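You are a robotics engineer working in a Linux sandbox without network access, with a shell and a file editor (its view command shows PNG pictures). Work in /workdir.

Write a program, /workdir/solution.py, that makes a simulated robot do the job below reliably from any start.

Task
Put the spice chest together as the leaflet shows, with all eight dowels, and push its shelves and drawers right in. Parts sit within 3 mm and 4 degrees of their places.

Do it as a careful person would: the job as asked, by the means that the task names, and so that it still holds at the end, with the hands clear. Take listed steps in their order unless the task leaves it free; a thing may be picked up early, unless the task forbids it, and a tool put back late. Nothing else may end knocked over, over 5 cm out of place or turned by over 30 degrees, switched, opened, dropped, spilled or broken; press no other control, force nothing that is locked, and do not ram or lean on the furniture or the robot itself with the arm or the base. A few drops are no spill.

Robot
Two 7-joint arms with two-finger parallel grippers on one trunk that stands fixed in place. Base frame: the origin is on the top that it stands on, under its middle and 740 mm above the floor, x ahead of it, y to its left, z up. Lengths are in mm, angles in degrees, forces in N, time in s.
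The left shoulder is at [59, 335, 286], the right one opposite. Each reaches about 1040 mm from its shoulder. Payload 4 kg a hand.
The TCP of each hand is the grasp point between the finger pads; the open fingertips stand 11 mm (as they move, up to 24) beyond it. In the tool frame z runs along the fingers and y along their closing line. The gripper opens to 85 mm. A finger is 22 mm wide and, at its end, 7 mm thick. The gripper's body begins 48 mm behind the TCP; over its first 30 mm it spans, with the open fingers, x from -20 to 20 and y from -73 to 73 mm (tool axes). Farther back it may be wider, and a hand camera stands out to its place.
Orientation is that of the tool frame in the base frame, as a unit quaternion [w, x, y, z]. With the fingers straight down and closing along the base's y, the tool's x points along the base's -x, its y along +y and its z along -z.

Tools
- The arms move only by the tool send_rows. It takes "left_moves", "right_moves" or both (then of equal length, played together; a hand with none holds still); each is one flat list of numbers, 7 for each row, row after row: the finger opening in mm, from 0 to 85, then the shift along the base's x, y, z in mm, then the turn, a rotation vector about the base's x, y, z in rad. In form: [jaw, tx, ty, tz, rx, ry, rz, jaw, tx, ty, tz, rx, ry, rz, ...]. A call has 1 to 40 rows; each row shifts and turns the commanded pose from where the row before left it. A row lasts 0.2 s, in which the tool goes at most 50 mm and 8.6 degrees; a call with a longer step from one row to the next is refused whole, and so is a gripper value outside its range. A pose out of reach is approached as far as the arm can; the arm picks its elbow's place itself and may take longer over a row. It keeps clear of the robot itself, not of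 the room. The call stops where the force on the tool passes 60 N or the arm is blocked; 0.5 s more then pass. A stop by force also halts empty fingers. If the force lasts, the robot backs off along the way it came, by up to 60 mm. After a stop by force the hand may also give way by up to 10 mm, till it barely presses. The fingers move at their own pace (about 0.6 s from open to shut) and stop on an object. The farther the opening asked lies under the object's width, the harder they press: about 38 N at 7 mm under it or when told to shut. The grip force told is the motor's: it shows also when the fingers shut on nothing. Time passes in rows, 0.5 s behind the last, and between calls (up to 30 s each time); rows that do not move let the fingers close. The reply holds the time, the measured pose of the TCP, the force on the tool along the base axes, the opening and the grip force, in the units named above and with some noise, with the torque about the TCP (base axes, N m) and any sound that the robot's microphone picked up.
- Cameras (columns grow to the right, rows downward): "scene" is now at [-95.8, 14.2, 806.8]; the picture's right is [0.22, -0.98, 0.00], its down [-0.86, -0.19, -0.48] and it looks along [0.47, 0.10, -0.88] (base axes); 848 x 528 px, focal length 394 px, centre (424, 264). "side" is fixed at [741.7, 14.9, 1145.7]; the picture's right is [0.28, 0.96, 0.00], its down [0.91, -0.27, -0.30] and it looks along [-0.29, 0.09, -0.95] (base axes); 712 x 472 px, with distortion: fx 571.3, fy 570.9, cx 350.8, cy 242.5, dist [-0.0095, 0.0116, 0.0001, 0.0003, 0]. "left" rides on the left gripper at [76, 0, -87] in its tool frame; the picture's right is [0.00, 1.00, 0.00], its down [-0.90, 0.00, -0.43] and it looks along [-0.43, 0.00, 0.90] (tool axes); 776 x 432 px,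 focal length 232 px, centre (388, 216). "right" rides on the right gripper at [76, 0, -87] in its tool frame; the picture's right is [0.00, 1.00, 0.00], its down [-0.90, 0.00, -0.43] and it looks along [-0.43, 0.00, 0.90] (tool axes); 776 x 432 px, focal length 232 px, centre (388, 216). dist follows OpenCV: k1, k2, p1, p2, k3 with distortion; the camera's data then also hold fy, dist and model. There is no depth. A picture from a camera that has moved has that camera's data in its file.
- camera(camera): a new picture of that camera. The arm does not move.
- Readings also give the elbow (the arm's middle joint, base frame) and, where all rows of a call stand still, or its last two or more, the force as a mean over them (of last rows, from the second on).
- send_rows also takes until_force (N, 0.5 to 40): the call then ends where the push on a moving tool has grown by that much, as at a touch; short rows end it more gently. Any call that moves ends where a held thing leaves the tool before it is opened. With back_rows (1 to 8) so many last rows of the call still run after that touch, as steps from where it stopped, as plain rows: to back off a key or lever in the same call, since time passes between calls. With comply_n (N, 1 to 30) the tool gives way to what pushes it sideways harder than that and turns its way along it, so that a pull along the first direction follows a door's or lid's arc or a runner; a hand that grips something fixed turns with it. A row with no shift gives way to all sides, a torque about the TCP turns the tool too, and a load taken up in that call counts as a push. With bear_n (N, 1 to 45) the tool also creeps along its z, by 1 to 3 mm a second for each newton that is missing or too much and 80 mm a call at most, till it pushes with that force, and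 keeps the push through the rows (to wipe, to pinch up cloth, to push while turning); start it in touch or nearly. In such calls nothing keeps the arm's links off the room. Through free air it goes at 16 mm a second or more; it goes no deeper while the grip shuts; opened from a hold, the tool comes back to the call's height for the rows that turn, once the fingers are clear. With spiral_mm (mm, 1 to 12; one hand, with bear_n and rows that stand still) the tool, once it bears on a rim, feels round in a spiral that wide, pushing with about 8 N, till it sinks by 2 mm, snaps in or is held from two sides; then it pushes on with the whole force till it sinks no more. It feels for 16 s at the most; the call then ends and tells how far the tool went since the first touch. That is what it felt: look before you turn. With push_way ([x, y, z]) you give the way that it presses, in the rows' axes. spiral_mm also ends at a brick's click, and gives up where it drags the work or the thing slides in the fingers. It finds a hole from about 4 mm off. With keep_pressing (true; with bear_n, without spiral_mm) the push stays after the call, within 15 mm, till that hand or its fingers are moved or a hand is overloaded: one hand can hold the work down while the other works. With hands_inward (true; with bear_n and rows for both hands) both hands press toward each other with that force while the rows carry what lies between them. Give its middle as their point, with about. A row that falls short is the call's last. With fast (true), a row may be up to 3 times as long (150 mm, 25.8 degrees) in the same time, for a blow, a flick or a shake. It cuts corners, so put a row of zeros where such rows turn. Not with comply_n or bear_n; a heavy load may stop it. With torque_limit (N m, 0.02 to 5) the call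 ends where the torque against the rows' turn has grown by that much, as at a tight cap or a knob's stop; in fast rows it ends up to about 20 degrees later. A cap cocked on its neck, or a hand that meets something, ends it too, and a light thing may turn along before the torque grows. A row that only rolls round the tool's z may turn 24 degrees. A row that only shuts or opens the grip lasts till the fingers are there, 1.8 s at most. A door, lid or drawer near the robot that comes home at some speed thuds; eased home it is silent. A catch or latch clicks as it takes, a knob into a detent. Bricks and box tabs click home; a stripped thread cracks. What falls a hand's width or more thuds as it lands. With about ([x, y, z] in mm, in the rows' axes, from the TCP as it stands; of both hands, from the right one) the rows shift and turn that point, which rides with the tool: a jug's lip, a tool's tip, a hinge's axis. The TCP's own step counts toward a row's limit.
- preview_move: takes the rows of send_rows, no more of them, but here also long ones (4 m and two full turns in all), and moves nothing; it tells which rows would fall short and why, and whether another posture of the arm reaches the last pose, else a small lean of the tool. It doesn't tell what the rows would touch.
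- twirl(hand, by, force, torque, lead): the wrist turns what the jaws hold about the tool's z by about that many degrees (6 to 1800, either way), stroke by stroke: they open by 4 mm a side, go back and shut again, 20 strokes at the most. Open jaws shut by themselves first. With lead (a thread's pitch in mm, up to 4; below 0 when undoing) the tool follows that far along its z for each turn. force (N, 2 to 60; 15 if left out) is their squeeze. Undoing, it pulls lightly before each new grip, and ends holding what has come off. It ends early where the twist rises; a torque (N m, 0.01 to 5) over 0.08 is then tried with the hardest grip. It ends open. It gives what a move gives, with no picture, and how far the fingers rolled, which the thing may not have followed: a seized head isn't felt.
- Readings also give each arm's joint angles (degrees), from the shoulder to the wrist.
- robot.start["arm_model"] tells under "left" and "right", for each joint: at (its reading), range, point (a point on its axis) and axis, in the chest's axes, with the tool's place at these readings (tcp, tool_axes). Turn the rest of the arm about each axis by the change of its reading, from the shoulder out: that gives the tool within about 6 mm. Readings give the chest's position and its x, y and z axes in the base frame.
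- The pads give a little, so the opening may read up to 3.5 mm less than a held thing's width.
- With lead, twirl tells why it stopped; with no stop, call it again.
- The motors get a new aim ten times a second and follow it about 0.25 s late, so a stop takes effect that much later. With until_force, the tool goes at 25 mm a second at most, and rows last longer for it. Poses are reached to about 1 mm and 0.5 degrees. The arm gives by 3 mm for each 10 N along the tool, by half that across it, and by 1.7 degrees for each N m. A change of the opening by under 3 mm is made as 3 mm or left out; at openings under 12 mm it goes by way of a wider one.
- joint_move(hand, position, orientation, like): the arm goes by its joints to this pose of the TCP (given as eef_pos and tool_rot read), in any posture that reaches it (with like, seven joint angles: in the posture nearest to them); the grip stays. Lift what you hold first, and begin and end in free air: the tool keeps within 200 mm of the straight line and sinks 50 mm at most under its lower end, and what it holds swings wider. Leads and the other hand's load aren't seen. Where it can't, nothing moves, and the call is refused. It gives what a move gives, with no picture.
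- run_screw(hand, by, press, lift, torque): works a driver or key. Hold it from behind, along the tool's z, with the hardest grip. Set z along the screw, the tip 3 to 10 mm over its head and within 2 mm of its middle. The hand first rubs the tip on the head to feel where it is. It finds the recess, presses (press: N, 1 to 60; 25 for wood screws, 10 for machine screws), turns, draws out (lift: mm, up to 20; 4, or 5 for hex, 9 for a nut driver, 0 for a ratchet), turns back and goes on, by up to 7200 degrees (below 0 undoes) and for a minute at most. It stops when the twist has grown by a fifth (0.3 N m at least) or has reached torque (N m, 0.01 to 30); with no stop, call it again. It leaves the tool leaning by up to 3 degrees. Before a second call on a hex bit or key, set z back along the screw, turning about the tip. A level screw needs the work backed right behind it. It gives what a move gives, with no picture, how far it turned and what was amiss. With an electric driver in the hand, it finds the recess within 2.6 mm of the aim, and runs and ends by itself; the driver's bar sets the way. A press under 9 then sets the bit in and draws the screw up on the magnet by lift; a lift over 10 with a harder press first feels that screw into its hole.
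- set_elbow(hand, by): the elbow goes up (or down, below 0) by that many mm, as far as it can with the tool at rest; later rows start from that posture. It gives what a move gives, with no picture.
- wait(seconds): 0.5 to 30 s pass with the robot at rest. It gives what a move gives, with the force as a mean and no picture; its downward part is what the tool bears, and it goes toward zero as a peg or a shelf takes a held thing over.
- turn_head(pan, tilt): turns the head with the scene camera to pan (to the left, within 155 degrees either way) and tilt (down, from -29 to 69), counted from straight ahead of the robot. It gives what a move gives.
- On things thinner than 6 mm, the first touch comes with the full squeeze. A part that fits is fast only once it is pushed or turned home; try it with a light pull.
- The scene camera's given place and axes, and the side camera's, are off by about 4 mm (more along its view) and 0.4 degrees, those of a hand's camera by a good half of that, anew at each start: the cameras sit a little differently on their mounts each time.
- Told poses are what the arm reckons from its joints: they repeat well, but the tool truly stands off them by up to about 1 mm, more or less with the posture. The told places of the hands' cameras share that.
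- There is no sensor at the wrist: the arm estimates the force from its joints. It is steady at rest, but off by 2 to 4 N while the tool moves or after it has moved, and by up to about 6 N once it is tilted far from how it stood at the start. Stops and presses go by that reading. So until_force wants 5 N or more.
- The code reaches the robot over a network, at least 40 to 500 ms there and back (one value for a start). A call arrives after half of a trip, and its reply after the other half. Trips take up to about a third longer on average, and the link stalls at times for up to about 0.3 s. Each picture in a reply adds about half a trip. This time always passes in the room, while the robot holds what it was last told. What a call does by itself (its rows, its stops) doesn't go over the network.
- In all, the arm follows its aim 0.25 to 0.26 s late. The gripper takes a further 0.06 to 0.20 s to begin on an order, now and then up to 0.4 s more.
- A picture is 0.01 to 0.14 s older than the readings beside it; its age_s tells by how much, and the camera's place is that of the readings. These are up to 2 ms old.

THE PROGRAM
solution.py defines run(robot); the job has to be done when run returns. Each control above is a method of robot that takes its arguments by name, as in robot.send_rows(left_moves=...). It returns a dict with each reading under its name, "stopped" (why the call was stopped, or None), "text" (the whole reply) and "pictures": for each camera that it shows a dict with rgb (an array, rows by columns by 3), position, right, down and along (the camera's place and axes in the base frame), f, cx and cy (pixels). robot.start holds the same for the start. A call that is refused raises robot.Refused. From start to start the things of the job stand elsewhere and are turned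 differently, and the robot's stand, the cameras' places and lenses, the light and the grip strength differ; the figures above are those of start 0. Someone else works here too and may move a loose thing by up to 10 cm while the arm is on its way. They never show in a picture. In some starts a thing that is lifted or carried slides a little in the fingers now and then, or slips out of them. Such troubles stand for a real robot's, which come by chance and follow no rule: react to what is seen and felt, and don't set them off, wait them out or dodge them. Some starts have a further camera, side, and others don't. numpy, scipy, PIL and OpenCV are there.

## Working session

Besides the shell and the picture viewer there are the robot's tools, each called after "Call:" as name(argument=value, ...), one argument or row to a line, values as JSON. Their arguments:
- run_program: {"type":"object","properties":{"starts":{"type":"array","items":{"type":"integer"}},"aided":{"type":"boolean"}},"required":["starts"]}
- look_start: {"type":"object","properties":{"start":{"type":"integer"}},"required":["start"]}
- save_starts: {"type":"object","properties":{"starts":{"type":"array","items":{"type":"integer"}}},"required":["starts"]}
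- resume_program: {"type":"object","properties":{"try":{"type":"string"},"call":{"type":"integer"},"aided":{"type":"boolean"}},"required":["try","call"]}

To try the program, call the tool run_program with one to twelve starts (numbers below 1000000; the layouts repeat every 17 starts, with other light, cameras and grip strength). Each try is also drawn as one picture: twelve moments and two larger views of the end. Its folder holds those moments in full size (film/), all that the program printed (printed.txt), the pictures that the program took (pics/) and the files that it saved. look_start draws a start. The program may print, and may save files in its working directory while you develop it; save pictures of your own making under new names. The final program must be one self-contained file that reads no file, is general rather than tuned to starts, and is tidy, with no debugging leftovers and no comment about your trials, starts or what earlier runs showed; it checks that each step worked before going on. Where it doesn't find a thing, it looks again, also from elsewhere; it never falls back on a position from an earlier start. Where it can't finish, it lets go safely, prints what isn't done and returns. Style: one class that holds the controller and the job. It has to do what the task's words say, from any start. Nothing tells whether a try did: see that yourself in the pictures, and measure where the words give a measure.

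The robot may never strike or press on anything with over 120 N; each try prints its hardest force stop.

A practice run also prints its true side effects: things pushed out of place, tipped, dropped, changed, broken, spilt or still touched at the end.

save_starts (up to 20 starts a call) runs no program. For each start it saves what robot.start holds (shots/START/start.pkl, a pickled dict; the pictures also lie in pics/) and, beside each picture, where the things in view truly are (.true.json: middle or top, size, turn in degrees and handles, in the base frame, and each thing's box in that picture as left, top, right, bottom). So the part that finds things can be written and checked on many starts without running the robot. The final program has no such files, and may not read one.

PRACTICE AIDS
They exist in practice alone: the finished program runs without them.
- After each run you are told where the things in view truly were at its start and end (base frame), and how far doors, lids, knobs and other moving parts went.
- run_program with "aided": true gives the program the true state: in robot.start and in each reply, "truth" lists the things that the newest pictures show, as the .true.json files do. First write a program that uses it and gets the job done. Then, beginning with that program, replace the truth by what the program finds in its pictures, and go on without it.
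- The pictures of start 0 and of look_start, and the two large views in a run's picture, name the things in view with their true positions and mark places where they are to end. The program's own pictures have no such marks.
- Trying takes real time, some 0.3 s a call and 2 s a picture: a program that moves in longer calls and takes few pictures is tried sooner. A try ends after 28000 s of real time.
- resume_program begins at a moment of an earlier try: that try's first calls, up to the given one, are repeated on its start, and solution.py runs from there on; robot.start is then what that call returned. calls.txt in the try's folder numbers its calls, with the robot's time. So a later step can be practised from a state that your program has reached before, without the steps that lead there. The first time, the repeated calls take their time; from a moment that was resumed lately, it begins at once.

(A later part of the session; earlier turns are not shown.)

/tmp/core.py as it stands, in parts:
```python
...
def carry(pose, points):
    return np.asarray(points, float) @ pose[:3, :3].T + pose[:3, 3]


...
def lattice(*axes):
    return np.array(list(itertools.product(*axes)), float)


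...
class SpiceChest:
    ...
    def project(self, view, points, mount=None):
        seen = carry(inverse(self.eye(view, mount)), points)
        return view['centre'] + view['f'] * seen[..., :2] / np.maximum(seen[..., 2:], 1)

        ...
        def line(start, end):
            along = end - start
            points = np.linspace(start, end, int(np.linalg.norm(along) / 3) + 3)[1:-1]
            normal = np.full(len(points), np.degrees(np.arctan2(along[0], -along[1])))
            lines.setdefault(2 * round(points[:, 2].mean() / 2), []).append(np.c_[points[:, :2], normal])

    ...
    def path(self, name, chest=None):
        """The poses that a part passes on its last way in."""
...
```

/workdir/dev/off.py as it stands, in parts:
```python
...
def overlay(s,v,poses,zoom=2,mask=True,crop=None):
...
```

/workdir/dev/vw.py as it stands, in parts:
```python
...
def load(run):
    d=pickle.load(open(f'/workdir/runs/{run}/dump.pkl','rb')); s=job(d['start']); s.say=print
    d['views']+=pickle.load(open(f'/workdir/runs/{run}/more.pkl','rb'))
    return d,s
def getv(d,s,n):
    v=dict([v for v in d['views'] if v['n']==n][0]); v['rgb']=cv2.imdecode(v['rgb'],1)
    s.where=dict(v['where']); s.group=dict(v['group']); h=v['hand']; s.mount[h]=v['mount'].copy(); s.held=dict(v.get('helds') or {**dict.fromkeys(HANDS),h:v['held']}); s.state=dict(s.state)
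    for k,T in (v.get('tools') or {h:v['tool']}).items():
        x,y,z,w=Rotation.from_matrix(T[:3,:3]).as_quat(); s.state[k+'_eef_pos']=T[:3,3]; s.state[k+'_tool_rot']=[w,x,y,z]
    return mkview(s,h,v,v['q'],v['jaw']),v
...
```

View /tmp/m.png

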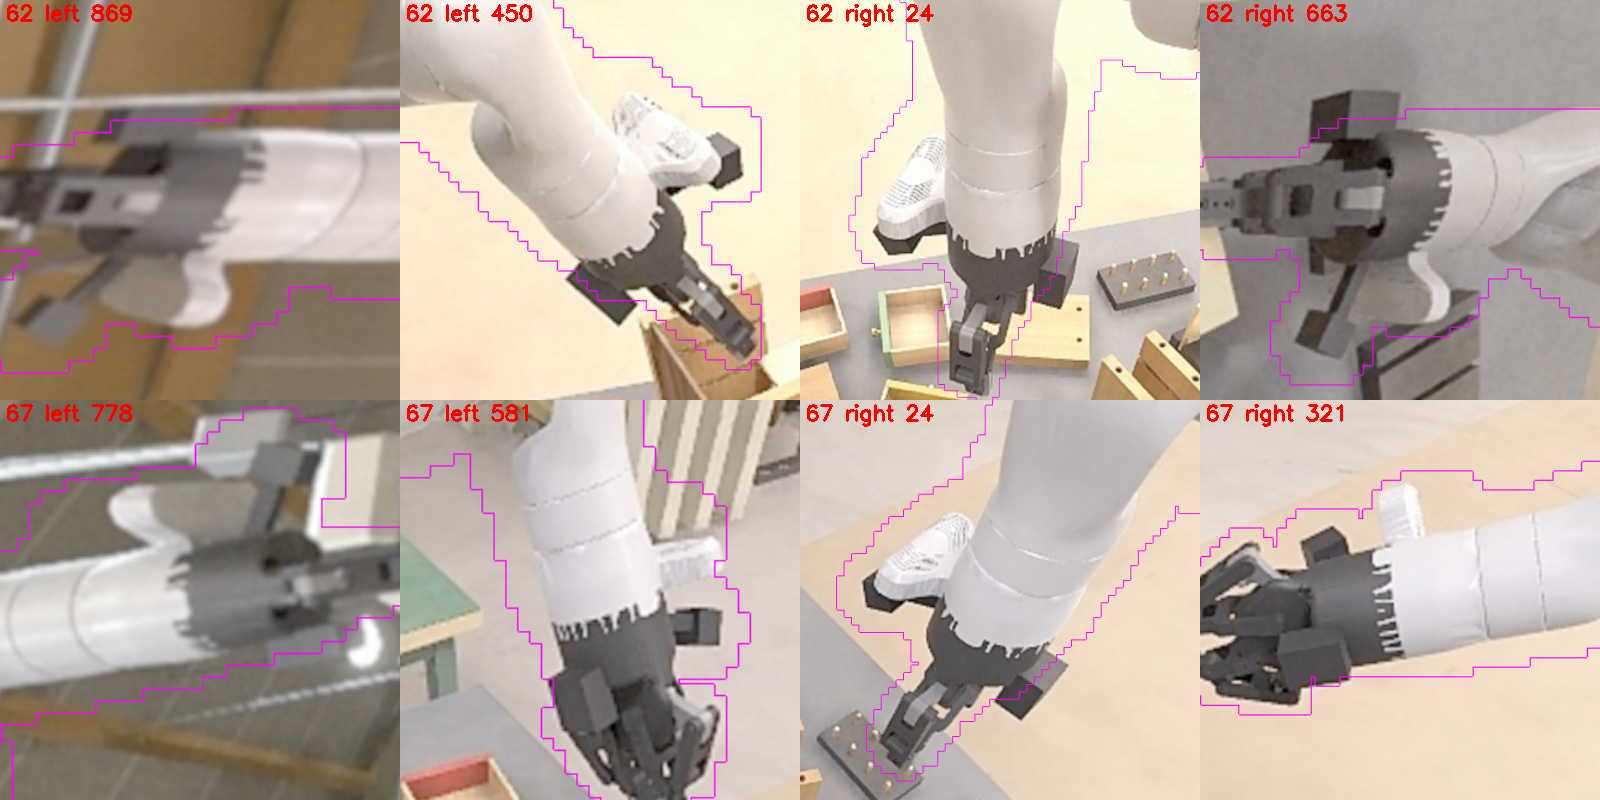

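```bash
cd /workdir; python3 - <<'E'
import sys; sys.path.insert(0,'dev')
from vw import *
ims=[]
for run,L in (('032_start62',(('left',450),('right',24),('right',663),('right',240))),('032_start67',(('left',581),('right',24),('right',321),('right',321)))):
  d,s=load(run)
  for h,n in L:
        V,v=getv(d,s,n); T=v['tools'][h]; Z=8
        im=overlay(s,V,{},Z,False); im=(255*(im/255)**0.5).astype(np.uint8)
        C=lattice((-60,-36),(-17,17),(-130,-85)); P=s.project(V,carry(T,C))*Z
        for i in range(8):
            for j in range(i):
                if (C[i]!=C[j]).sum()==1: cv2.line(im,tuple(P[i].astype(int)),tuple(P[j].astype(int)),(0,255,0),1)
        x,y=P.mean(0); r=np.ptp(P,axis=0).max()
        ims.append(cv2.resize(im[int(y-r):int(y+r),int(x-r):int(x+r)],(350,350),interpolation=cv2.INTER_AREA))
cv2.imwrite('/tmp/m.png',np.vstack([np.hstack(ims[:4]),np.hstack(ims[4:8])]))
E
```

```text
(no output)
```

View /tmp/m.png

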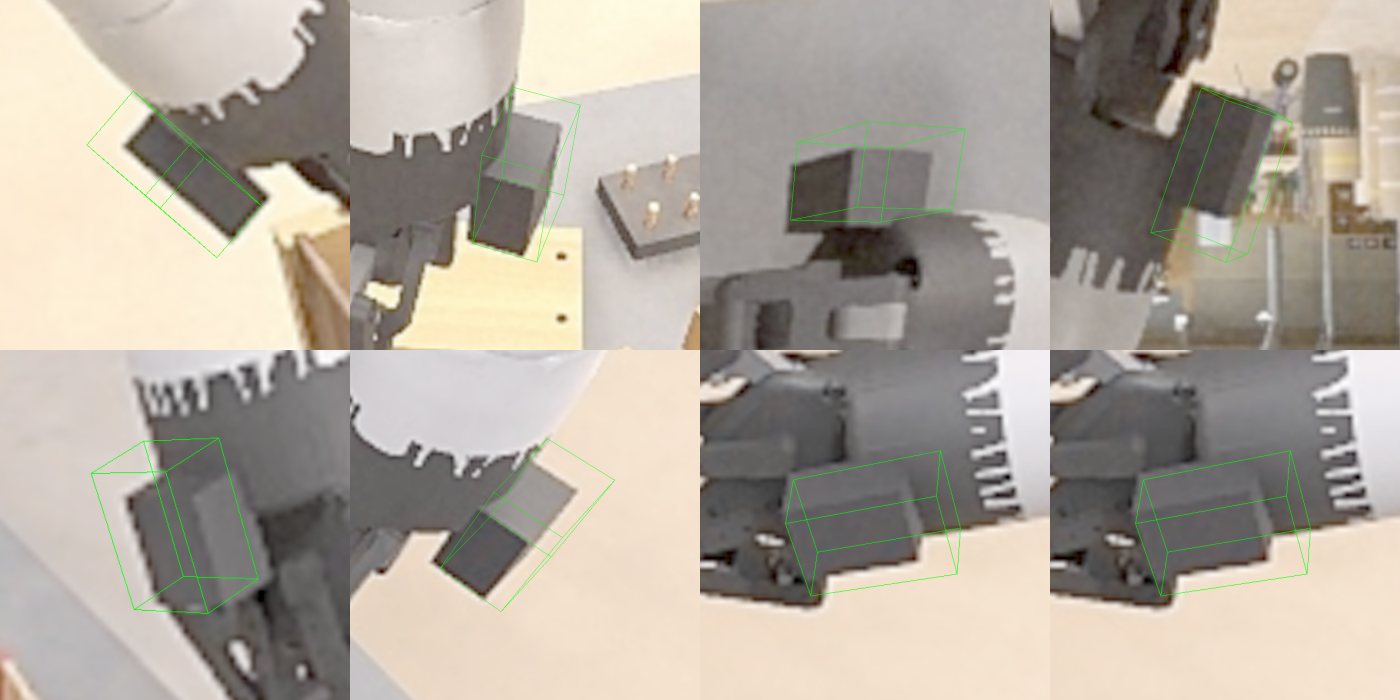

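```bash
cd /workdir; cat src/45_site.py; sed -n 40,200p dev/dry.py; cat dev/monte.py
```

```text
    # ------------------------------------------------------------------ room on the table

    def footprints(self, names, above=0):
        """The corners of these things' boxes, where they stand higher than that, and of the arms' feet."""
        feet = [arm['shoulder'] + lattice((-48, 48), (-48, 48), (0,)) for arm in self.arms.values()]
        return [each for each in self.corners(names) if each[:, 2].max() > above] + feet

    @staticmethod
    def chart(footprints):
        """A function that tells how far points lie outside these footprints, seen from above."""
        def cells(points):
            return np.clip(((points[..., :2] + (600, 1200)) / 2).round().astype(np.int32), 0, (999, 1199))

        image = np.zeros((1000, 1200), np.uint8)
        for points in footprints:
            cv2.fillConvexPoly(image, cv2.convexHull(cells(points)[:, ::-1].copy()), 1)
        distance = 2 * (cv2.distanceTransform(1 - image, cv2.DIST_L2, 5) - cv2.distanceTransform(image, cv2.DIST_L2, 5))
        return lambda points: distance[tuple(np.moveaxis(cells(points), -1, 0))]

    @staticmethod
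    def rim(x0, x1, y0, y1):
        xs, ys = (np.linspace(low, high, int((high - low) / 12) + 2) for low, high in ((x0, x1), (y0, y1)))
        return np.r_[lattice(xs, (y0, y1), (0,)), lattice((x0, x1), ys, (0,))]

    @staticmethod
    def spread(poses, points):
        return points @ poses[:, :3, :3].transpose(0, 2, 1) + poses[:, None, :3, 3]

    def slides(self):
        """Poses that the plinth can be slid to on the table, what that costs, and the pose before each."""
        others = [name for name in self.where if name not in self.riders('plinth')]
        free, tall = self.chart(self.footprints(others)), self.chart(self.footprints(others, 70))
        offsets = np.arange(-300, 301, 10)
        shape = (48, len(offsets), len(offsets))
        poses = np.repeat([self.where['plinth'] @ turn('z', 7.5 * k) for k in range(48)], len(offsets) ** 2, 0)
        poses[:, :2, 3] += np.tile(lattice(offsets, offsets), (48, 1))
        origin = len(offsets) ** 2 // 2
        near = np.flatnonzero((self.chart([self.table])(poses[:, :3, 3]) < -40) & (free(poses[:, :3, 3]) > 60)
                              | (np.arange(len(poses)) == origin))
        rim = self.spread(poses[near], self.rim(*BOXES['plinth'][0][:4]))
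        room, weight = free(rim).min(1), np.full(len(poses), np.inf)
        weight[near] = (1 + np.maximum(20 - room, 0) / 5 + np.maximum(4 - room, 0) * 10
                        + np.maximum(45 - tall(rim).min(1), 0) / 12)
        weight[near[(room < -4) & (near != origin)]] = np.inf
        index, links = np.arange(len(poses)).reshape(shape), []
        for step in lattice((-1, 0, 1), (-1, 0, 1), (-1, 0, 1)).astype(int)[14:]:
            ends = np.array([index, np.roll(index, step, (0, 1, 2))]).reshape(2, -1)
            ends = ends[:, np.isfinite(weight[ends]).all(0)]
            ends = ends[:, np.abs(poses[ends[0], :2, 3] - poses[ends[1], :2, 3]).max(1) < 15]
            links.append(np.r_[ends, [weight[ends].mean(0) * np.linalg.norm(step)]])
        first, second, length = np.concatenate(links, 1)
        graph = sparse.coo_matrix((length, (first.astype(int), second.astype(int))), (len(poses),) * 2)
        return poses, *sparse.csgraph.dijkstra(graph, False, origin, return_predecessors=True)

    def site_cost(self, chest):
        """How hard it would be to put the shelves and the drawers into a chest that stands there."""
        now = self.where
        self.where = {name: pose for name, pose in now.items() if name not in self.riders('plinth')}
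        self.where.update({name: chest @ PLACES[name] for name in ('side left', 'side right', 'back')}, plinth=chest)
        cost = 0
        for name in ('shelf 0', 'shelf 1'):
            if np.isfinite(cost):
                cost += self.choose(name, self.path(name))[0] / 2
                self.where[name] = chest @ PLACES[name]
        if np.isfinite(cost):
            cost += self.choose_push('shelf 0', 66)[0] / 3
            self.where = {name: pose for name, pose in self.where.items() if self.kind(name) != 'dowel'}
            self.where['top'] = chest @ PLACES['top']
            for name in DRAWERS[::2]:
                places = [self.placings(hand, name, self.path(name), HANDLING['drawer']['grips']).min()
                          for hand in HANDS]
                cost += (min(places) + min(max(places), 15) / 2 + self.choose_push(name, 66)[0]) / 3
        self.where = now
        return cost

    def find_site(self):
        """The cost of the best site, where shelves and drawers can go in from the front, and the way there."""
        poses, effort, before = self.slides()
        gone = [*self.riders('plinth'), 'side left', 'side right', 'back']
        stay = [name for name in self.where if name not in gone]
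        free, high = (self.chart(self.footprints(stay, height)) for height in (0, 24))
        lasting = self.chart(self.footprints([name for name in stay if self.kind(name) != 'dowel'], 24))
        sites = np.flatnonzero(np.isfinite(effort))
        sites = sites[self.chart([self.table])(self.spread(poses[sites], HOLES['plinth'])).max(1) < -8]
        room = np.minimum(free(self.spread(poses[sites], self.rim(-86, 86, -65, 65))).min(1),
                          lasting(self.spread(poses[sites], self.rim(-76, 76, -205, -65))).min(1))
        sites, room = sites[room > 5], room[room > 5]
        outlay = effort[sites] / 25 + np.maximum(25 - room, 0) / 6
        grips, promise = HANDLING['shelf']['grips'], []
        for hand in HANDS:
            shoulder = self.arms[hand]['shoulder']
            reach = self.reach(hand, poses[sites])
            picks = np.max([self.picks(hand, name, grips, self.where[name], gone)[0] for name in ('shelf 0', 'shelf 1')], 0)
            for grip, pick in zip(grips, picks):
                lane = np.array([carry(pose @ grip, lattice((0,), (0,), np.linspace(-WRIST, -90, 6)))
                                 for pose in self.path('shelf 0', shift())])
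                gap = high(self.spread(poses[sites], lane.reshape(-1, 3))).min(1)
                span = np.linalg.norm(self.spread(poses[sites], lane[:, 0]) - shoulder, axis=2)
                cost = (outlay + pick + np.maximum(55 - gap, 0) / 4 + np.maximum(span.max(1) - 640, 0) / 25
                        + np.maximum(np.abs(reach - 460) - 90, 0) / 25)
                cost[(gap < 25) | (span.min(1) < 300) | (span.max(1) > 715) | (reach > 640) | (reach < 280)] = np.inf
                promise.append(cost)
        promise, options = np.min(promise, 0), []
        while np.isfinite(promise).any() and len(options) < 80 and sum(np.isfinite(cost) for cost, _ in options) < 10:
            k = promise.argmin()
            options.append((outlay[k] + self.site_cost(poses[sites[k]]), sites[k]))
            apart = np.linalg.norm(poses[sites] - poses[sites[k]], axis=1)
            promise += 4 * (np.hypot(apart[:, 3], 120 * apart[:, 0]) < 45)
            promise[np.hypot(apart[:, 3], 120 * apart[:, 0]) < 20] = np.inf
        cost, site = min(options, default=(np.inf, None))
        self.say('sites', np.round([cost for cost, _ in options]))
        way = [site] if np.isfinite(cost) else []
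        while way and before[way[0]] >= 0:
            way.insert(0, before[way[0]])
        return cost, list(poses[way])

    def drag(self, way):
        """Slides the plinth by a pair of its dowels along as much of a way as one grip allows."""
        steps = np.array([change(first, second) for first, second in itertools.pairwise(way)])
        steps = np.array([np.convolve(column, (0.25, 0.5, 0.25)) for column in steps.T]).T
        way = list(itertools.accumulate(steps, changed, initial=way[0]))
        grips, options = HANDLING['plinth']['grips'], []
        for hand, share in itertools.product(HANDS, (1, 0.65, 0.35)):
            part = way[:max(round(share * len(way)), 2)]
            cost, postures = self.rate(hand, [self.approach(way[0] @ grip) + [pose @ grip for pose in part]
                                              for grip in grips], 85, self.riders('plinth'))
            options.append((cost.min() + 30 * (1 - share), hand, grips[cost.argmin()], postures[cost.argmin()], part))
        cost, hand, grip, posture, part = min(options, key=lambda option: option[0])
        self.say('drag', hand, 'cost %.1f' % cost, len(part), len(way), change(way[0], way[-1]))
        if not np.isfinite(cost):
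            raise Unfinished('neither hand can slide the plinth')
        self.travel(hand, posture)
        self.track(hand)
        if self.apart(way[0], self.where['plinth']) > 12:
            raise Unfinished('the plinth has been moved')
        _, before, grasp = self.approach(self.where['plinth'] @ grip)
        self.glide(hand, before, grasp, jaw=85, step=20)
        if abs(self.grip(hand, 0) - HANDLING['plinth']['width']) < 3:
            self.held[hand] = 'plinth', grip
            self.go(hand, *[pose @ grip for pose in part[1:]], step=6, pause=1)
            self.say('   dragged', change(self.aim[hand], self.tool(hand)), self.force(hand), self.state[hand + '_opening'])
        self.held[hand] = None
        self.grip(hand, 85)
        self.glide(hand, self.aim[hand] @ shift(z=-40), self.approach(self.aim[hand])[0])
        self.track(hand)

    def position(self):
        """Slides the plinth to where the shelves and the drawers can go in."""
        cost, way = self.find_site()
        if cost > 24 and self.clear_away(lambda: self.find_site()[0], cost):
            cost, way = self.find_site()
        if not way:
            raise Unfinished('there is no room to slide the shelves in')
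        for _ in range(4):
            gaps = [self.apart(pose, self.where['plinth']) for pose in way]
            if gaps[-1] < 7:
                return
            self.drag([self.where['plinth'], *way[min(np.argmin(gaps) + 1, len(way) - 1):]])
        raise Unfinished('the plinth does not slide to a free place')

    def placings(self, hand, name, path, grips):
        """For each grip on a part, the cost of taking it along a path."""
        routes = [[pose @ alike @ grip for pose in path] for grip in grips for alike in HANDLING[self.kind(name)]['alike']]
        cost = self.rate(hand, routes, self.width(name, grips[0]) + 10, [name], self.rest(hand))[0]
        return cost.reshape(len(grips), -1).min(1)

    def spots(self, name, taken=()):
        """Poses for a part on free spots of the table, and how cramped each is."""
        free = self.chart([*self.footprints([each for each in self.where if each != name]), *taken])
        stance, wanted = (LYING, 80) if self.kind(name) == 'dowel' else (shift(), 35)
        spots = np.array([shift(x, y) @ turn('z', yaw) @ stance for x, y, yaw in
                          lattice(range(100, 800, 25), range(-700, 701, 25), range(0, 360, 30))])
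        points = self.spread(spots, self.load(name, shift())[:, :3])
        room = free(points).min(1)
        keep = (room > 8) & (self.chart([self.table])(points).max(1) < 10)
        return spots[keep], np.maximum(wanted - room[keep], 0) / 5

    def reach(self, hand, poses):
        return np.linalg.norm(poses[:, :2, 3] - self.arms[hand]['shoulder'][:2], axis=1)

    @staticmethod
    def varied(poses, promise, count, apart):
        """The numbers of so many promising poses, by preference so far from one another."""
        for _ in range(min(count, len(poses))):
            yield (k := promise.argmin())
            gaps = np.linalg.norm(poses - poses[k], axis=1)
            promise = promise + 10 * (np.hypot(gaps[:, 3], 80 * gaps[:, :3].max(1)) < apart)

    def fetch(self, name, path, grips):
        """Moves a part to a spot from which a hand can take it along a path; tells whether it found one."""
        spots, cramp = self.spots(name, [carry(self.where['plinth'], lattice((-110, 110), (-230, 0), (0,)))])
        interim, options, plans = grips + HANDLING[self.kind(name)].get('interim', []), [], []
        remote = np.maximum(np.maximum(*(self.reach(hand, spots) for hand in HANDS)) - 600, 0) / 40
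        for hand in HANDS:
            places = self.placings(hand, name, path, grips)
            usable = np.argsort(places)[:min(np.isfinite(places).sum(), 4)]
            promise = cramp + remote + np.maximum(np.abs(self.reach(hand, spots) - 450) - 100, 0) / 20
            for k in self.varied(spots, promise, 25 if len(usable) else 0, 60):
                picks = self.picks(hand, name, [grips[each] for each in usable], spots[k])[0]
                options.append(((picks + places[usable]).min() + cramp[k], k))
        for cost, k in sorted(options):
            if np.isfinite(cost) and sum(np.isfinite(plan[0]) for plan in plans) < 4:
                plans.append((cost + self.choose(name, [shift(z=50) @ spots[k], spots[k]], interim)[0], k))
        cost, k = min(plans, default=(np.inf, None))
        self.say('fetch', name, '%.1f' % cost)
        if np.isfinite(cost):
            self.set_aside(name, spots[k], interim)
        return np.isfinite(cost)

    def clear_away(self, hardship, now, spared=None):
        """Moves a loose part near the chest aside if that lessens a hardship; tells whether it did."""
        def supposing(name, pose):
            kept, self.where[name] = self.where[name], pose
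            cost = hardship()
            self.where[name] = kept
            return cost

        loose = [name for name in ('top', *DRAWERS) if name != spared and self.group[name] == name
                 and np.linalg.norm((self.where[name] - self.where['plinth'])[:3, 3]) < 420]
        for least, name in sorted((supposing(name, shift(x=2000)), name) for name in loose):
            spots, cramp = self.spots(name)
            grips = HANDLING[self.kind(name)]['grips'] + HANDLING[self.kind(name)].get('interim', [])
            near = np.linalg.norm((spots - self.where['plinth'])[:, :2, 3], axis=1)
            promise = (cramp + np.maximum(330 - near, 0) / 25
                       + np.min([np.maximum(np.abs(self.reach(hand, spots) - 430) - 130, 0) for hand in HANDS], 0) / 20)
            for k in self.varied(spots, promise, 6 if least < now - 5 else 0, 150):
                if (self.choose(name, [shift(z=50) @ spots[k], spots[k]], grips)[0] < 25
                        and supposing(name, spots[k]) < min(least + 5, now - 4)):
                    self.say('clear', name, now, least)
                    self.set_aside(name, spots[k], grips)
                    return True
        return False

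    def set_aside(self, name, spot, grips):
        """Moves a part to a spot on the table."""
        path = [shift(z=50) @ spot, spot]
        self.say('aside', name, spot[:2, 3], heading(spot))
        hand = self.take(name, path, grips)
        self.bring(hand, path)
        if self.kind(name) != 'dowel':
            self.check_grip(hand, [self.snap(hand)])
        self.glide(hand, shift(z=12) @ spot @ self.held[hand][1], step=15)
        self.go(hand, shift(z=-0.5) @ spot @ self.held[hand][1], step=6, until_force=10)
        self.release(hand, name)
        self.where[name] = spot
def dry(n):
    d=pickle.load(open(f'/workdir/dev/lay/lay_start{n}.pkl','rb')); s=Dry(d['start']); s.where=d['where']; s.group=d['group']
    for h in HANDS: s.setq(h,s.rest(h)); s.aim[h]=s.tool(h)
    s.table=np.concatenate(s.footprints([n for n in s.where if n not in FIXED])); return s
"""planning-only runs on jittered layouts: monte.py first last  (seed; layout = seed%17; seeds<17 are unjittered)"""
import os; os.environ['OMP_NUM_THREADS']=os.environ['OPENBLAS_NUM_THREADS']='1'
import sys; sys.path.insert(0,'/workdir/dev')
from dry import *
from multiprocessing import Pool
import traceback,re
cv2.setNumThreads(1)
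LAY=[51,18,53,54,21,39,57,58,42,60,61,62,63,64,65,66,67]
def jiggle(s,g,r,dist,yaw,exact=False):
    for _ in range(200):
        others=s.chart(s.footprints([n for n in s.where if s.group.get(n)!=g])); old=s.where[g]; a=r.uniform(0,7); d=dist*(r.uniform(.5,1) if exact else r.uniform()**.5)
        new=shift(d*np.cos(a),d*np.sin(a))@old@turn('z',r.uniform(-yaw,yaw)); b=np.reshape(BOXES[s.kind(g)],(-1,3,2)); P=carry(new,s.rim(b[:,0].min(),b[:,0].max(),b[:,1].min(),b[:,1].max()))
        if others(P).min()>(4 if exact else 10) and s.chart([s.table])(P).max()<15: s.put(g,new); return
def setup(seed):
    s=dry(LAY[seed%17]); r=np.random.default_rng(seed); s.when=-1
    if seed>=17:
        for g,(d,y) in {'plinth':(30,180),'top':(30,180),**{k:(30,180) for k in DRAWERS},'block':(25,20),'siderack':(25,20),'shelfrack':(25,20)}.items(): jiggle(s,g,r,d,y)
        s.table=np.concatenate(s.footprints([n for n in s.where if n not in FIXED])); s.when=r.integers(3,19)
    s.r=r; return s
def one(seed):
    s=setup(seed); t=time.time(); im=None; ok='ok'
    try:
        for k,(name,step,*args) in enumerate(s.steps()):
            if k==s.when:
                g=s.r.choice([n for n in DRAWERS if s.group[n]==n]); jiggle(s,str(g),s.r,100,10,True); s.say('SHOVE',g)
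            if k>2:
                for left in (2,1,0):
                    try: step(*args); break
                    except Unfinished as e:
                        s.say('!!',e)
                        if not left: raise
            if name=='the top': im=plan_view(s,title=str(seed))
    except Exception as e:
        ok='FAIL '+name
        if not isinstance(e,Unfinished): s.say('!!',traceback.format_exc()[-500:])
    out=[]
    for l in s.L:
        l=l.split(' ',1)[1].strip()
        if l.startswith('sites'): v=np.array(l[7:-1].split(),float); out.append('S%.0f'%v.min(initial=np.inf))
        elif l.startswith('take') and 'dowel' not in l: w=l.split(); c=float(w[-2]); out+=[' '.join(w[1:-4]).replace('drawer ','')+w[-4][0].upper()+'%.0f'%c]*(c>14)
        elif l.startswith(('!!','SHOVE','clear')): out.append(l[:400])
        elif l.startswith('fetch'): out.append('f'+l.split()[-2][0]+l.split()[-1])
        elif l.startswith('tight') and float(l.split()[-1])<7: out.append('tight%.0f'%float(l.split()[-1]))
    return '%d %s %.0fs w%d: '%(seed,ok,time.time()-t,sum('watch' in l and float(l.split()[3])<40 for l in s.L))+' | '.join(out), ok, im if im is not None and ok=='ok' else plan_view(s,title=str(seed))
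if __name__=='__main__':
    seeds=range(int(sys.argv[1]),int(sys.argv[2])) if len(sys.argv)==3 and ',' not in sys.argv[1] else [int(a) for a in sys.argv[1].split(',') if a]
    ims=[]
    with Pool(2) as p:
        for o,ok,im in p.imap(one,seeds):
            print(o,flush=True)
            if ok!='ok': ims.append(im)
    if ims: mont(ims,'/tmp/m.png',3,520)
```

```bash
cd /workdir && ls && wc -l src/*.py && cat src/00_head.py src/10_arm.py
```

```text
__pycache__
dev
pics
runs
shots
solution.py
src
start0
   167 src/00_head.py
   142 src/10_arm.py
   233 src/20_see.py
   123 src/25_search.py
   268 src/30_move.py
   244 src/40_find.py
   246 src/45_site.py
   137 src/50_handle.py
   185 src/60_job.py
   149 src/70_run.py
  1894 total
"""Puts the spice chest together with two arms and their hand cameras.

Lengths are in mm and angles in degrees; a pose is a 4 x 4 matrix in the base frame.
A part's own frame lies under its middle, with x across the chest, y to its back and z up.
"""
import itertools
import math

import cv2
import numpy as np
from scipy import fft, sparse
from scipy.spatial.transform import Rotation


def shift(x=0.0, y=0.0, z=0.0):
    pose = np.eye(4)
    pose[:3, 3] = x, y, z
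    return pose


def turn(axis, angle):
    pose = np.eye(4)
    pose[:3, :3] = Rotation.from_euler(axis, angle, degrees=True).as_matrix()
    return pose


def nudge(step):
    """The pose of a shift and a rotation vector, given as six numbers."""
    pose = shift(*step[:3])
    pose[:3, :3] = Rotation.from_rotvec(step[3:6], degrees=True).as_matrix()
    return pose


def change(start, end):
    """The shift and the rotation vector from one pose to another, in the outer axes."""
    twist = Rotation.from_matrix(end[:3, :3] @ start[:3, :3].T).as_rotvec(degrees=True)
    return np.r_[end[:3, 3] - start[:3, 3], twist]


def changed(pose, step):
    """The pose that such a change leads to."""
    return shift(*(pose[:3, 3] + step[:3])) @ nudge([0, 0, 0, *step[3:]]) @ shift(*-pose[:3, 3]) @ pose


def carry(pose, points):
    return np.asarray(points, float) @ pose[:3, :3].T + pose[:3, 3]


def heading(pose):
    return np.degrees(np.arctan2(pose[1, 0], pose[0, 0]))


def unit(vectors):
    return vectors / np.maximum(np.linalg.norm(vectors, axis=-1, keepdims=True), 1e-9)


def lattice(*axes):
    return np.array(list(itertools.product(*axes)), float)


def tip(jaw):
    """How far the fingertips stand beyond the TCP at this opening."""
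    return np.sqrt(57.15 ** 2 - (jaw / 2 - 5.4) ** 2) - 32.8


inverse = np.linalg.inv
HANDS = ('left', 'right')
DOWN = turn('y', 180)                       # fingers down, closing along y
UPPER_ARM, FOREARM, WRIST = 420.8, 314.4, 309.5
STIFFNESS = 1000.0                          # of each joint, N m per rad
SAG = 0.33                                  # what the tool gives besides, mm per N
PAD = 4.5                                   # radius of the balls that stand for the finger pads
BEVEL = 1.5                                 # of the shelves' edges
CAMERA = np.array([76.0, 0, -87])           # a hand camera's place in the tool frame
SURE, LIKELY = 0.7, 0.5                     # shares of a thing's edges that a picture has to bear out

# Each kind of thing as boxes (x0, x1, y0, y1, z0, z1).
BOXES = {
    'plinth': [(-86, 86, -65, 65, 0, 26)],
    'side': [(-8, 8, -60, 60, 0, 148)],
    'back': [(-66.5, 66.5, -3, 3, 0, 147)],
    'shelf': [(-66.5, 66.5, -54, 54, 0, 8)],
    'top': [(-86, 86, -65, 65, 0, 18), (-70, 70, 16, 28, 18, 54)],
    'drawer': [(-61, 61, -54, -42, 0, 43), (-60.5, -54.5, -42, 54, 0, 41), (54.5, 60.5, -42, 54, 0, 41),
               (-54.5, 54.5, 48, 54, 0, 41), (-54.5, 54.5, -42, 48, 0, 5), (-6, 6, -72, -54, 15, 27)],
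    'dowel': [(-4, 4, -4, 4, 0, 35)],
    'block': [(-72, 72, -40, 40, 0, 20)],
    'siderack': [(-65, 65, -65, 65, 0, 30)],
    'shelfrack': [(-70, 70, -80, 80, 0, 28)],
    'leaflet': [(-210, 210, 0, 3, 0, 300)],
    'stand': [(-210, 210, 0, 190, 0, 4)],
    'foot': [(-110, 55, -40, 40, 0, 115)],
    'pole': [(-24, 24, -18, 18, 0, 800), (-500, -24, -5, 5, 0, 800)],      # no arm is to reach round behind it
}
HOLES = {'plinth': lattice((-70, 70), (-35, 27), (26,)), 'side': lattice((0,), (-36, 26), (148,)),
         'block': lattice((-54, -18, 18, 54), (-22, 22), (20,))}
DEPTHS = {'plinth': 16, 'side': 22}                                # of the holes for the dowels
PANELS = ('side', 'back', 'shelf')
DRAWERS = ('drawer red', 'drawer yellow', 'drawer green')          # from the bottom up, as in the leaflet
HUES = dict(zip(DRAWERS, ((0.3, -0.25), (0.35, 0.2), (-0.35, 0.2))))     # of their fronts against the bare wood

# What stands together at the start: each member's pose in the frame of its group.
GROUPS = {
    'plinth': {'plinth': shift()},
    'top': {'top': shift()},
    **{name: {name: shift()} for name in DRAWERS},
    'block': {'block': shift(), **{f'dowel {i}': shift(x, y, 8) for i, (x, y, _) in enumerate(HOLES['block'])}},
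    'siderack': {'siderack': shift(), 'side left': shift(-36, 0, 8), 'side right': shift(36, 0, 8)},
    'shelfrack': {'shelfrack': shift(), 'back': shift(0, 58, 8) @ turn('x', -3),
                  'shelf 0': shift(0, -62, 62) @ turn('x', -90), 'shelf 1': shift(0, -4, 62) @ turn('x', -90)},
    'stand': {'stand': shift(), 'leaflet': turn('x', -30)},
}
FIXED = {'foot': shift(), 'pole': shift(-10, 0, 100) @ turn('y', -12)}

# Each part's place in the chest, whose frame is the plinth's.
PLACES = {
    'side left': shift(-70, 1, 26), 'side right': shift(70, 1, 26), 'back': shift(0, 52.3, 26),
    'shelf 0': shift(0, -5, 70), 'shelf 1': shift(0, -5, 122), 'top': shift(0, 0, 174),
    **{name: shift(0, -5, 26 + 52 * level) for level, name in enumerate(DRAWERS)},
}
# How each kind of part is handled: the poses in which it looks the same, the tool's poses on it, the width that
# the fingers close on, their play before that, and how far it is lifted to be free. The interim grips serve to
# move a part to a better spot.
BOTH_WAYS = (shift(), turn('z', 180))
HANDLING = {
    'plinth': dict(alike=[shift()], width=70, play=15, lift=30,
                   grips=[shift(x, -4, 44.5) @ way @ DOWN for x in (-70, 70) for way in BOTH_WAYS]),
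    'dowel': dict(alike=[turn('z', yaw) for yaw in range(0, 360, 15)], width=8, play=13, lift=40,
                  grips=[shift(z=38.3) @ DOWN],
                  lying=[shift(z=z) @ turn('y', tilt) @ shift(z=reach) @ way @ DOWN
                         for tilt, z, reach in ((90, 28, 21.3), (80, 27, 23.2), (68, 27, 25.4)) for way in BOTH_WAYS],
                  interim=[shift(z=17.5) @ turn('x', 90) @ shift(x, 0, reach) @ way @ DOWN
                           for x, reach in ((0, 20), (-7, 21.6), (7, 21.6)) for way in BOTH_WAYS]),
    'side': dict(alike=[shift()], width=16, play=18, lift=35,
                 grips=[shift(0, -5, 140) @ turn('x', tilt) @ turn('z', 90) @ way @ DOWN
                        for tilt in (0, 20, -20) for way in BOTH_WAYS]),
    'back': dict(alike=BOTH_WAYS, width=6, play=20, lift=35,
                 grips=[shift(z=140) @ turn('y', tilt) @ DOWN for tilt in (0, 20, -20)]),
    'shelf': dict(alike=[shift(), shift(z=8) @ turn('y', 180)], width=8, play=18, lift=35,
                  grips=[shift(way * x, y, 4) @ turn('x', 90) @ turn('y', way * skew) @ DOWN for way in (1, -1)
                         for skew, x, y in ((0, 0, -48), (18, 0, -48), (36, 0, -48), (54, 15, -48), (72, 42, -45),
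                                            (90, 52, -40))][1:]),
    'top': dict(alike=[shift()], width=12, play=20, lift=30,
                grips=[shift(0, 22, 45 + abs(tilt) / 10) @ turn('y', tilt) @ way @ DOWN
                       for tilt in (0, 20, -20, 40, -40) for way in BOTH_WAYS]),
    'drawer': dict(alike=[shift()], width=6, play=20, lift=30,
                   grips=[shift(x, y, 21) @ turn('x', tilt) @ turn('z', 90) @ way @ DOWN @ shift(z=-22)
                          for tilt, y in ((12, -20), (28, -9), (45, 4)) for x in (-57.5, 57.5) for way in BOTH_WAYS],
                   interim=[wall @ shift(0, np.sign(tilt) * 6, 21) @ turn('x', tilt) @ turn('z', 90) @ way @ DOWN
                            @ shift(z=-22) for tilt in (0, 25, -25, 45, -45) for way in BOTH_WAYS
                            for wall in (shift(-57.5, 3), shift(57.5, 3), shift(0, 51) @ turn('z', 90))]),
}
# For what slides in: the middle of its leading edge, with z along its way, the length of that way, how much of it
# is done in the grip, its half width and that of its opening, and how far out it may seem to be when it is in.
SLIDING = {
    'back': dict(lead=turn('x', 180), way=148, held=148, half=66.5, wall=67),
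    'shelf': dict(lead=shift(0, 54, 4) @ turn('x', -90), way=108, held=42, half=66.5, wall=67, doubt=3),
    'drawer': dict(lead=shift(0, 54, 20.5) @ turn('x', -90), way=108, held=42, half=60.5, wall=62, doubt=9),
}
SINK = np.array([0, 0, -1.0])
# Steps (shifts and turns) by which a thing may be off: on the table, between the fingers, and a lying dowel.
SHOVES = lattice(range(-24, 25, 3), range(-24, 25, 3), (0,), (0,), (0,), np.linspace(-9, 9, 13))
SLIPS = lattice(range(-10, 11, 2), (0,), range(-10, 15, 2), (0,), np.linspace(-12, 12, 17), (0,))
LONG_SLIPS = lattice(range(-20, 21, 2), (0,), range(-10, 31, 2), (0,), np.linspace(-18, 18, 25), (0,))
ROLLS = lattice((0,), range(-12, 13, 2), (-3, 0, 3), range(-15, 16, 5), (0,), (0,))
LEVELS = (0, 5, 19, 26, 29, 130)                                   # heights of the flat tops that it may lie on
LYING = shift(z=4) @ turn('y', 90) @ shift(z=-17.5)                # a dowel that has fallen over


class Unfinished(Exception):
    """A step of the job did not work."""


class SpiceChest:
    """The controller of both arms and the job that they do."""

    def __init__(self, robot):
        self.robot = robot
        self.state = robot.start
        self.arms = {hand: self.read_arm(hand) for hand in HANDS}
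        for hand, arm in self.arms.items():
            tool, points, axes = self.chain(hand, np.zeros((1, 7)))
            arm.update(sign=np.sign(axes[0].sum(1)), upright=tool[0, :3, :3], shoulder=points[0, 1])
        self.aim = {hand: self.tool(hand) for hand in HANDS}
        self.jaw = dict.fromkeys(HANDS, 85.0)
        self.mount = {source: np.zeros(6) for source in (*HANDS, 'scene', 'watcher')}
        self.watcher = None
        self.where = dict(FIXED)
        self.group = {}
        self.origin = {}
        self.astray, self.fitted = set(), set()
        self.held = dict.fromkeys(HANDS)
        self.outlines = {kind: self.outline(kind) for kind in BOXES}

    # ------------------------------------------------------------------ the arms' geometry

    def read_arm(self, hand):
        model = self.state['arm_model'][hand]
        trunk = np.array(self.state['chest position'])
        axis = unit(np.array(model['axis'], float))
        tool = shift(*(model['tcp'] + trunk))
        tool[:3, :3] = Rotation.from_matrix(np.transpose(model['tool_axes'])).as_matrix()
        return dict(at=np.array(model['at']), point=model['point'] + trunk, axis=axis, tool=tool,
                    range=np.array(model['range']), cross=np.cross(np.eye(3)[None], axis[:, None]))

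    def joints(self, hand):
        return np.array(self.state[hand + '_joint angles'], float)

    def tool(self, hand):
        w, x, y, z = self.state[hand + '_tool_rot']
        pose = shift(*self.state[hand + '_eef_pos'])
        pose[:3, :3] = Rotation.from_quat([x, y, z, w]).as_matrix()
        return pose

    def force(self, hand):
        return np.array(self.state[hand + '_wrist_force'], float)

    def chain(self, hand, postures):
        """The tool's poses, the joints' places and the joints' axes for many postures."""
        arm = self.arms[hand]
        angle = np.radians(postures - arm['at'])[:, :, None, None]
        turns = np.eye(3) + np.sin(angle) * arm['cross'] + (1 - np.cos(angle)) * (arm['cross'] @ arm['cross'])
        poses = np.tile(np.eye(4), (len(postures), 1, 1))
        rotation, offset = poses[:, :3, :3].copy(), 0
        points, axes = np.empty((2, len(postures), 7, 3))
        for i in range(7):
            points[:, i] = rotation @ arm['point'][i] + offset
            axes[:, i] = rotation @ arm['axis'][i]
            rotation = rotation @ turns[:, i]
            offset = points[:, i] - rotation @ arm['point'][i]
        poses[:, :3, :3], poses[:, :3, 3] = rotation, offset
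        return poses @ arm['tool'], points, axes

    @staticmethod
    def jacobian(poses, points, axes):
        """Per joint, the tool's motion in m and rad for one rad."""
        return np.concatenate([np.cross(axes, poses[:, None, :3, 3] - points) / 1000, axes], 2)

    def follow(self, hand, postures, goals, rounds=3):
        """The postures that the least joint motion leads to at the goals, and what they miss by."""
        for left in range(rounds, -1, -1):
            poses, points, axes = self.chain(hand, postures)
            miss = np.c_[(goals[:, :3, 3] - poses[:, :3, 3]) / 1000,
                         np.cross(poses[:, :3, :3], goals[:, :3, :3], axis=1).sum(2) / 2]
            if not left:
                return postures, 1000 * np.linalg.norm(miss, axis=1)
            motion = self.jacobian(poses, points, axes)
            pull = np.linalg.solve(motion.transpose(0, 2, 1) @ motion + 1e-6 * np.eye(6), miss[..., None])
            postures = postures + np.clip(np.degrees(motion @ pull)[..., 0], -25, 25)

    def postures(self, hand, goals, swivel, bend):
        """Postures for the goals, with the elbow swung from upright and the wrist bent one way."""
        arm = self.arms[hand]
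        wrist = goals[:, :3, 3] - WRIST * goals[:, :3, 2] - arm['shoulder']
        span = np.clip(np.linalg.norm(wrist, axis=1, keepdims=True), 150, UPPER_ARM + FOREARM - 2)
        out = unit(wrist)
        aside = unit(np.cross([0, 0, 1.0], out))
        along = (UPPER_ARM ** 2 - FOREARM ** 2 + span ** 2) / (2 * span)
        swing = np.radians(swivel)[:, None]
        elbow = out * along + np.sqrt(UPPER_ARM ** 2 - along ** 2) * (
            np.cross(out, aside) * np.cos(swing) + aside * np.sin(swing))
        lean = np.where((elbow[:, :2] * out[:, :2]).sum(1) < 0, -1, 1)
        first = np.c_[np.arctan2(lean * elbow[:, 1], lean * elbow[:, 0]), lean * np.arccos(elbow[:, 2] / UPPER_ARM)]
        upper = Rotation.from_euler('ZY', first)
        fore = unit(upper.inv().apply(out * span - elbow))
        second = np.c_[np.arctan2(fore[:, 1], fore[:, 0]), np.arccos(fore[:, 2])]
        rest = (upper * Rotation.from_euler('ZY', second)).inv().as_matrix() @ goals[:, :3, :3] @ arm['upright'].T
        third = np.c_[np.arctan2(bend * rest[:, 1, 2], bend * rest[:, 0, 2]),
                      bend * np.arccos(np.clip(rest[:, 2, 2], -1, 1)),
                      np.arctan2(bend * rest[:, 2, 1], -bend * rest[:, 2, 0])]
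        return self.follow(hand, np.degrees(np.c_[first, second, third]) * arm['sign'], goals)

    @staticmethod
    def hand_balls(jaw):
        """The gripper and the wrist as balls (x, y, z, radius) in the tool frame."""
        end, half = tip(jaw), jaw / 2
        finger = [(x, half + 3.5, end - z, PAD) for x in (-7, 0, 7) for z in (4, 11, 18, 25, 32)]
        crank = np.radians(39 - 0.54 * jaw)
        root, pivot = np.array([half + 7.8, end - 45]), np.array([30.6, -83.5])
        heel, knuckle = root + (17.9, -6.5), pivot + 31.7 * np.array([np.cos(crank), np.sin(crank)])
        links = [root + (1, 6), (root + heel) / 2, *np.linspace(heel, knuckle, 5), (knuckle + pivot) / 2]
        finger += [(x, y, z, 8) for x in (-7, 7) for y, z in links]
        finger += [(x, y, z, 8) for x in (-12, 12) for y, z in np.linspace(root, (13.2, -77.5), 5)[:3]]
        body = [(0, -15, -66, 22), (0, 15, -66, 22), (0, 0, -110, 38), (0, 0, -135, 40)]
        body += [(0, 0, z, 46) for z in range(-170, -311, -35)]
        body += [(52, y, -165, 26) for y in (-22, 0, 22)] + [(48, 0, -112, 22), (81, 0, -99, 27)]
        return np.array(finger + [(x, -y, z, r) for x, y, z, r in finger] + body, float)

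    def balls(self, hand, postures, extra):
        """The arm's links, followed by balls that ride on the tool, for many postures."""
        poses, points, _ = self.chain(hand, postures)
        links = []
        for start, end, count, radius in ((1, 3, 9, 54), (3, 5, 8, 48)):
            share = np.linspace(0.3 if start == 1 else 0.1, 1, count)[:, None]
            centres = points[:, None, start] * (1 - share) + points[:, None, end] * share
            links.append(np.concatenate([centres, np.full((len(postures), count, 1), radius)], 2))
        riding = extra[:, :3] @ poses[:, :3, :3].transpose(0, 2, 1) + poses[:, None, :3, 3]
        radii = np.broadcast_to(extra[:, 3:], (len(postures), len(extra), 1))
        return np.concatenate(links + [np.concatenate([riding, radii], 2)], 1)

    def column(self, hand):
        """The arm's foot, up to its shoulder, as balls."""
        x, y, _ = self.arms[hand]['point'][0]
        return np.array([(x, y, z, 52) for z in range(20, 301, 40)], float)

    def body(self, hand):
        """The whole arm as it stands now, as balls."""
        arm = self.balls(hand, self.joints(hand)[None], self.hand_balls(self.state[hand + '_opening']))[0]
        return np.r_[self.column(hand), arm]
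```

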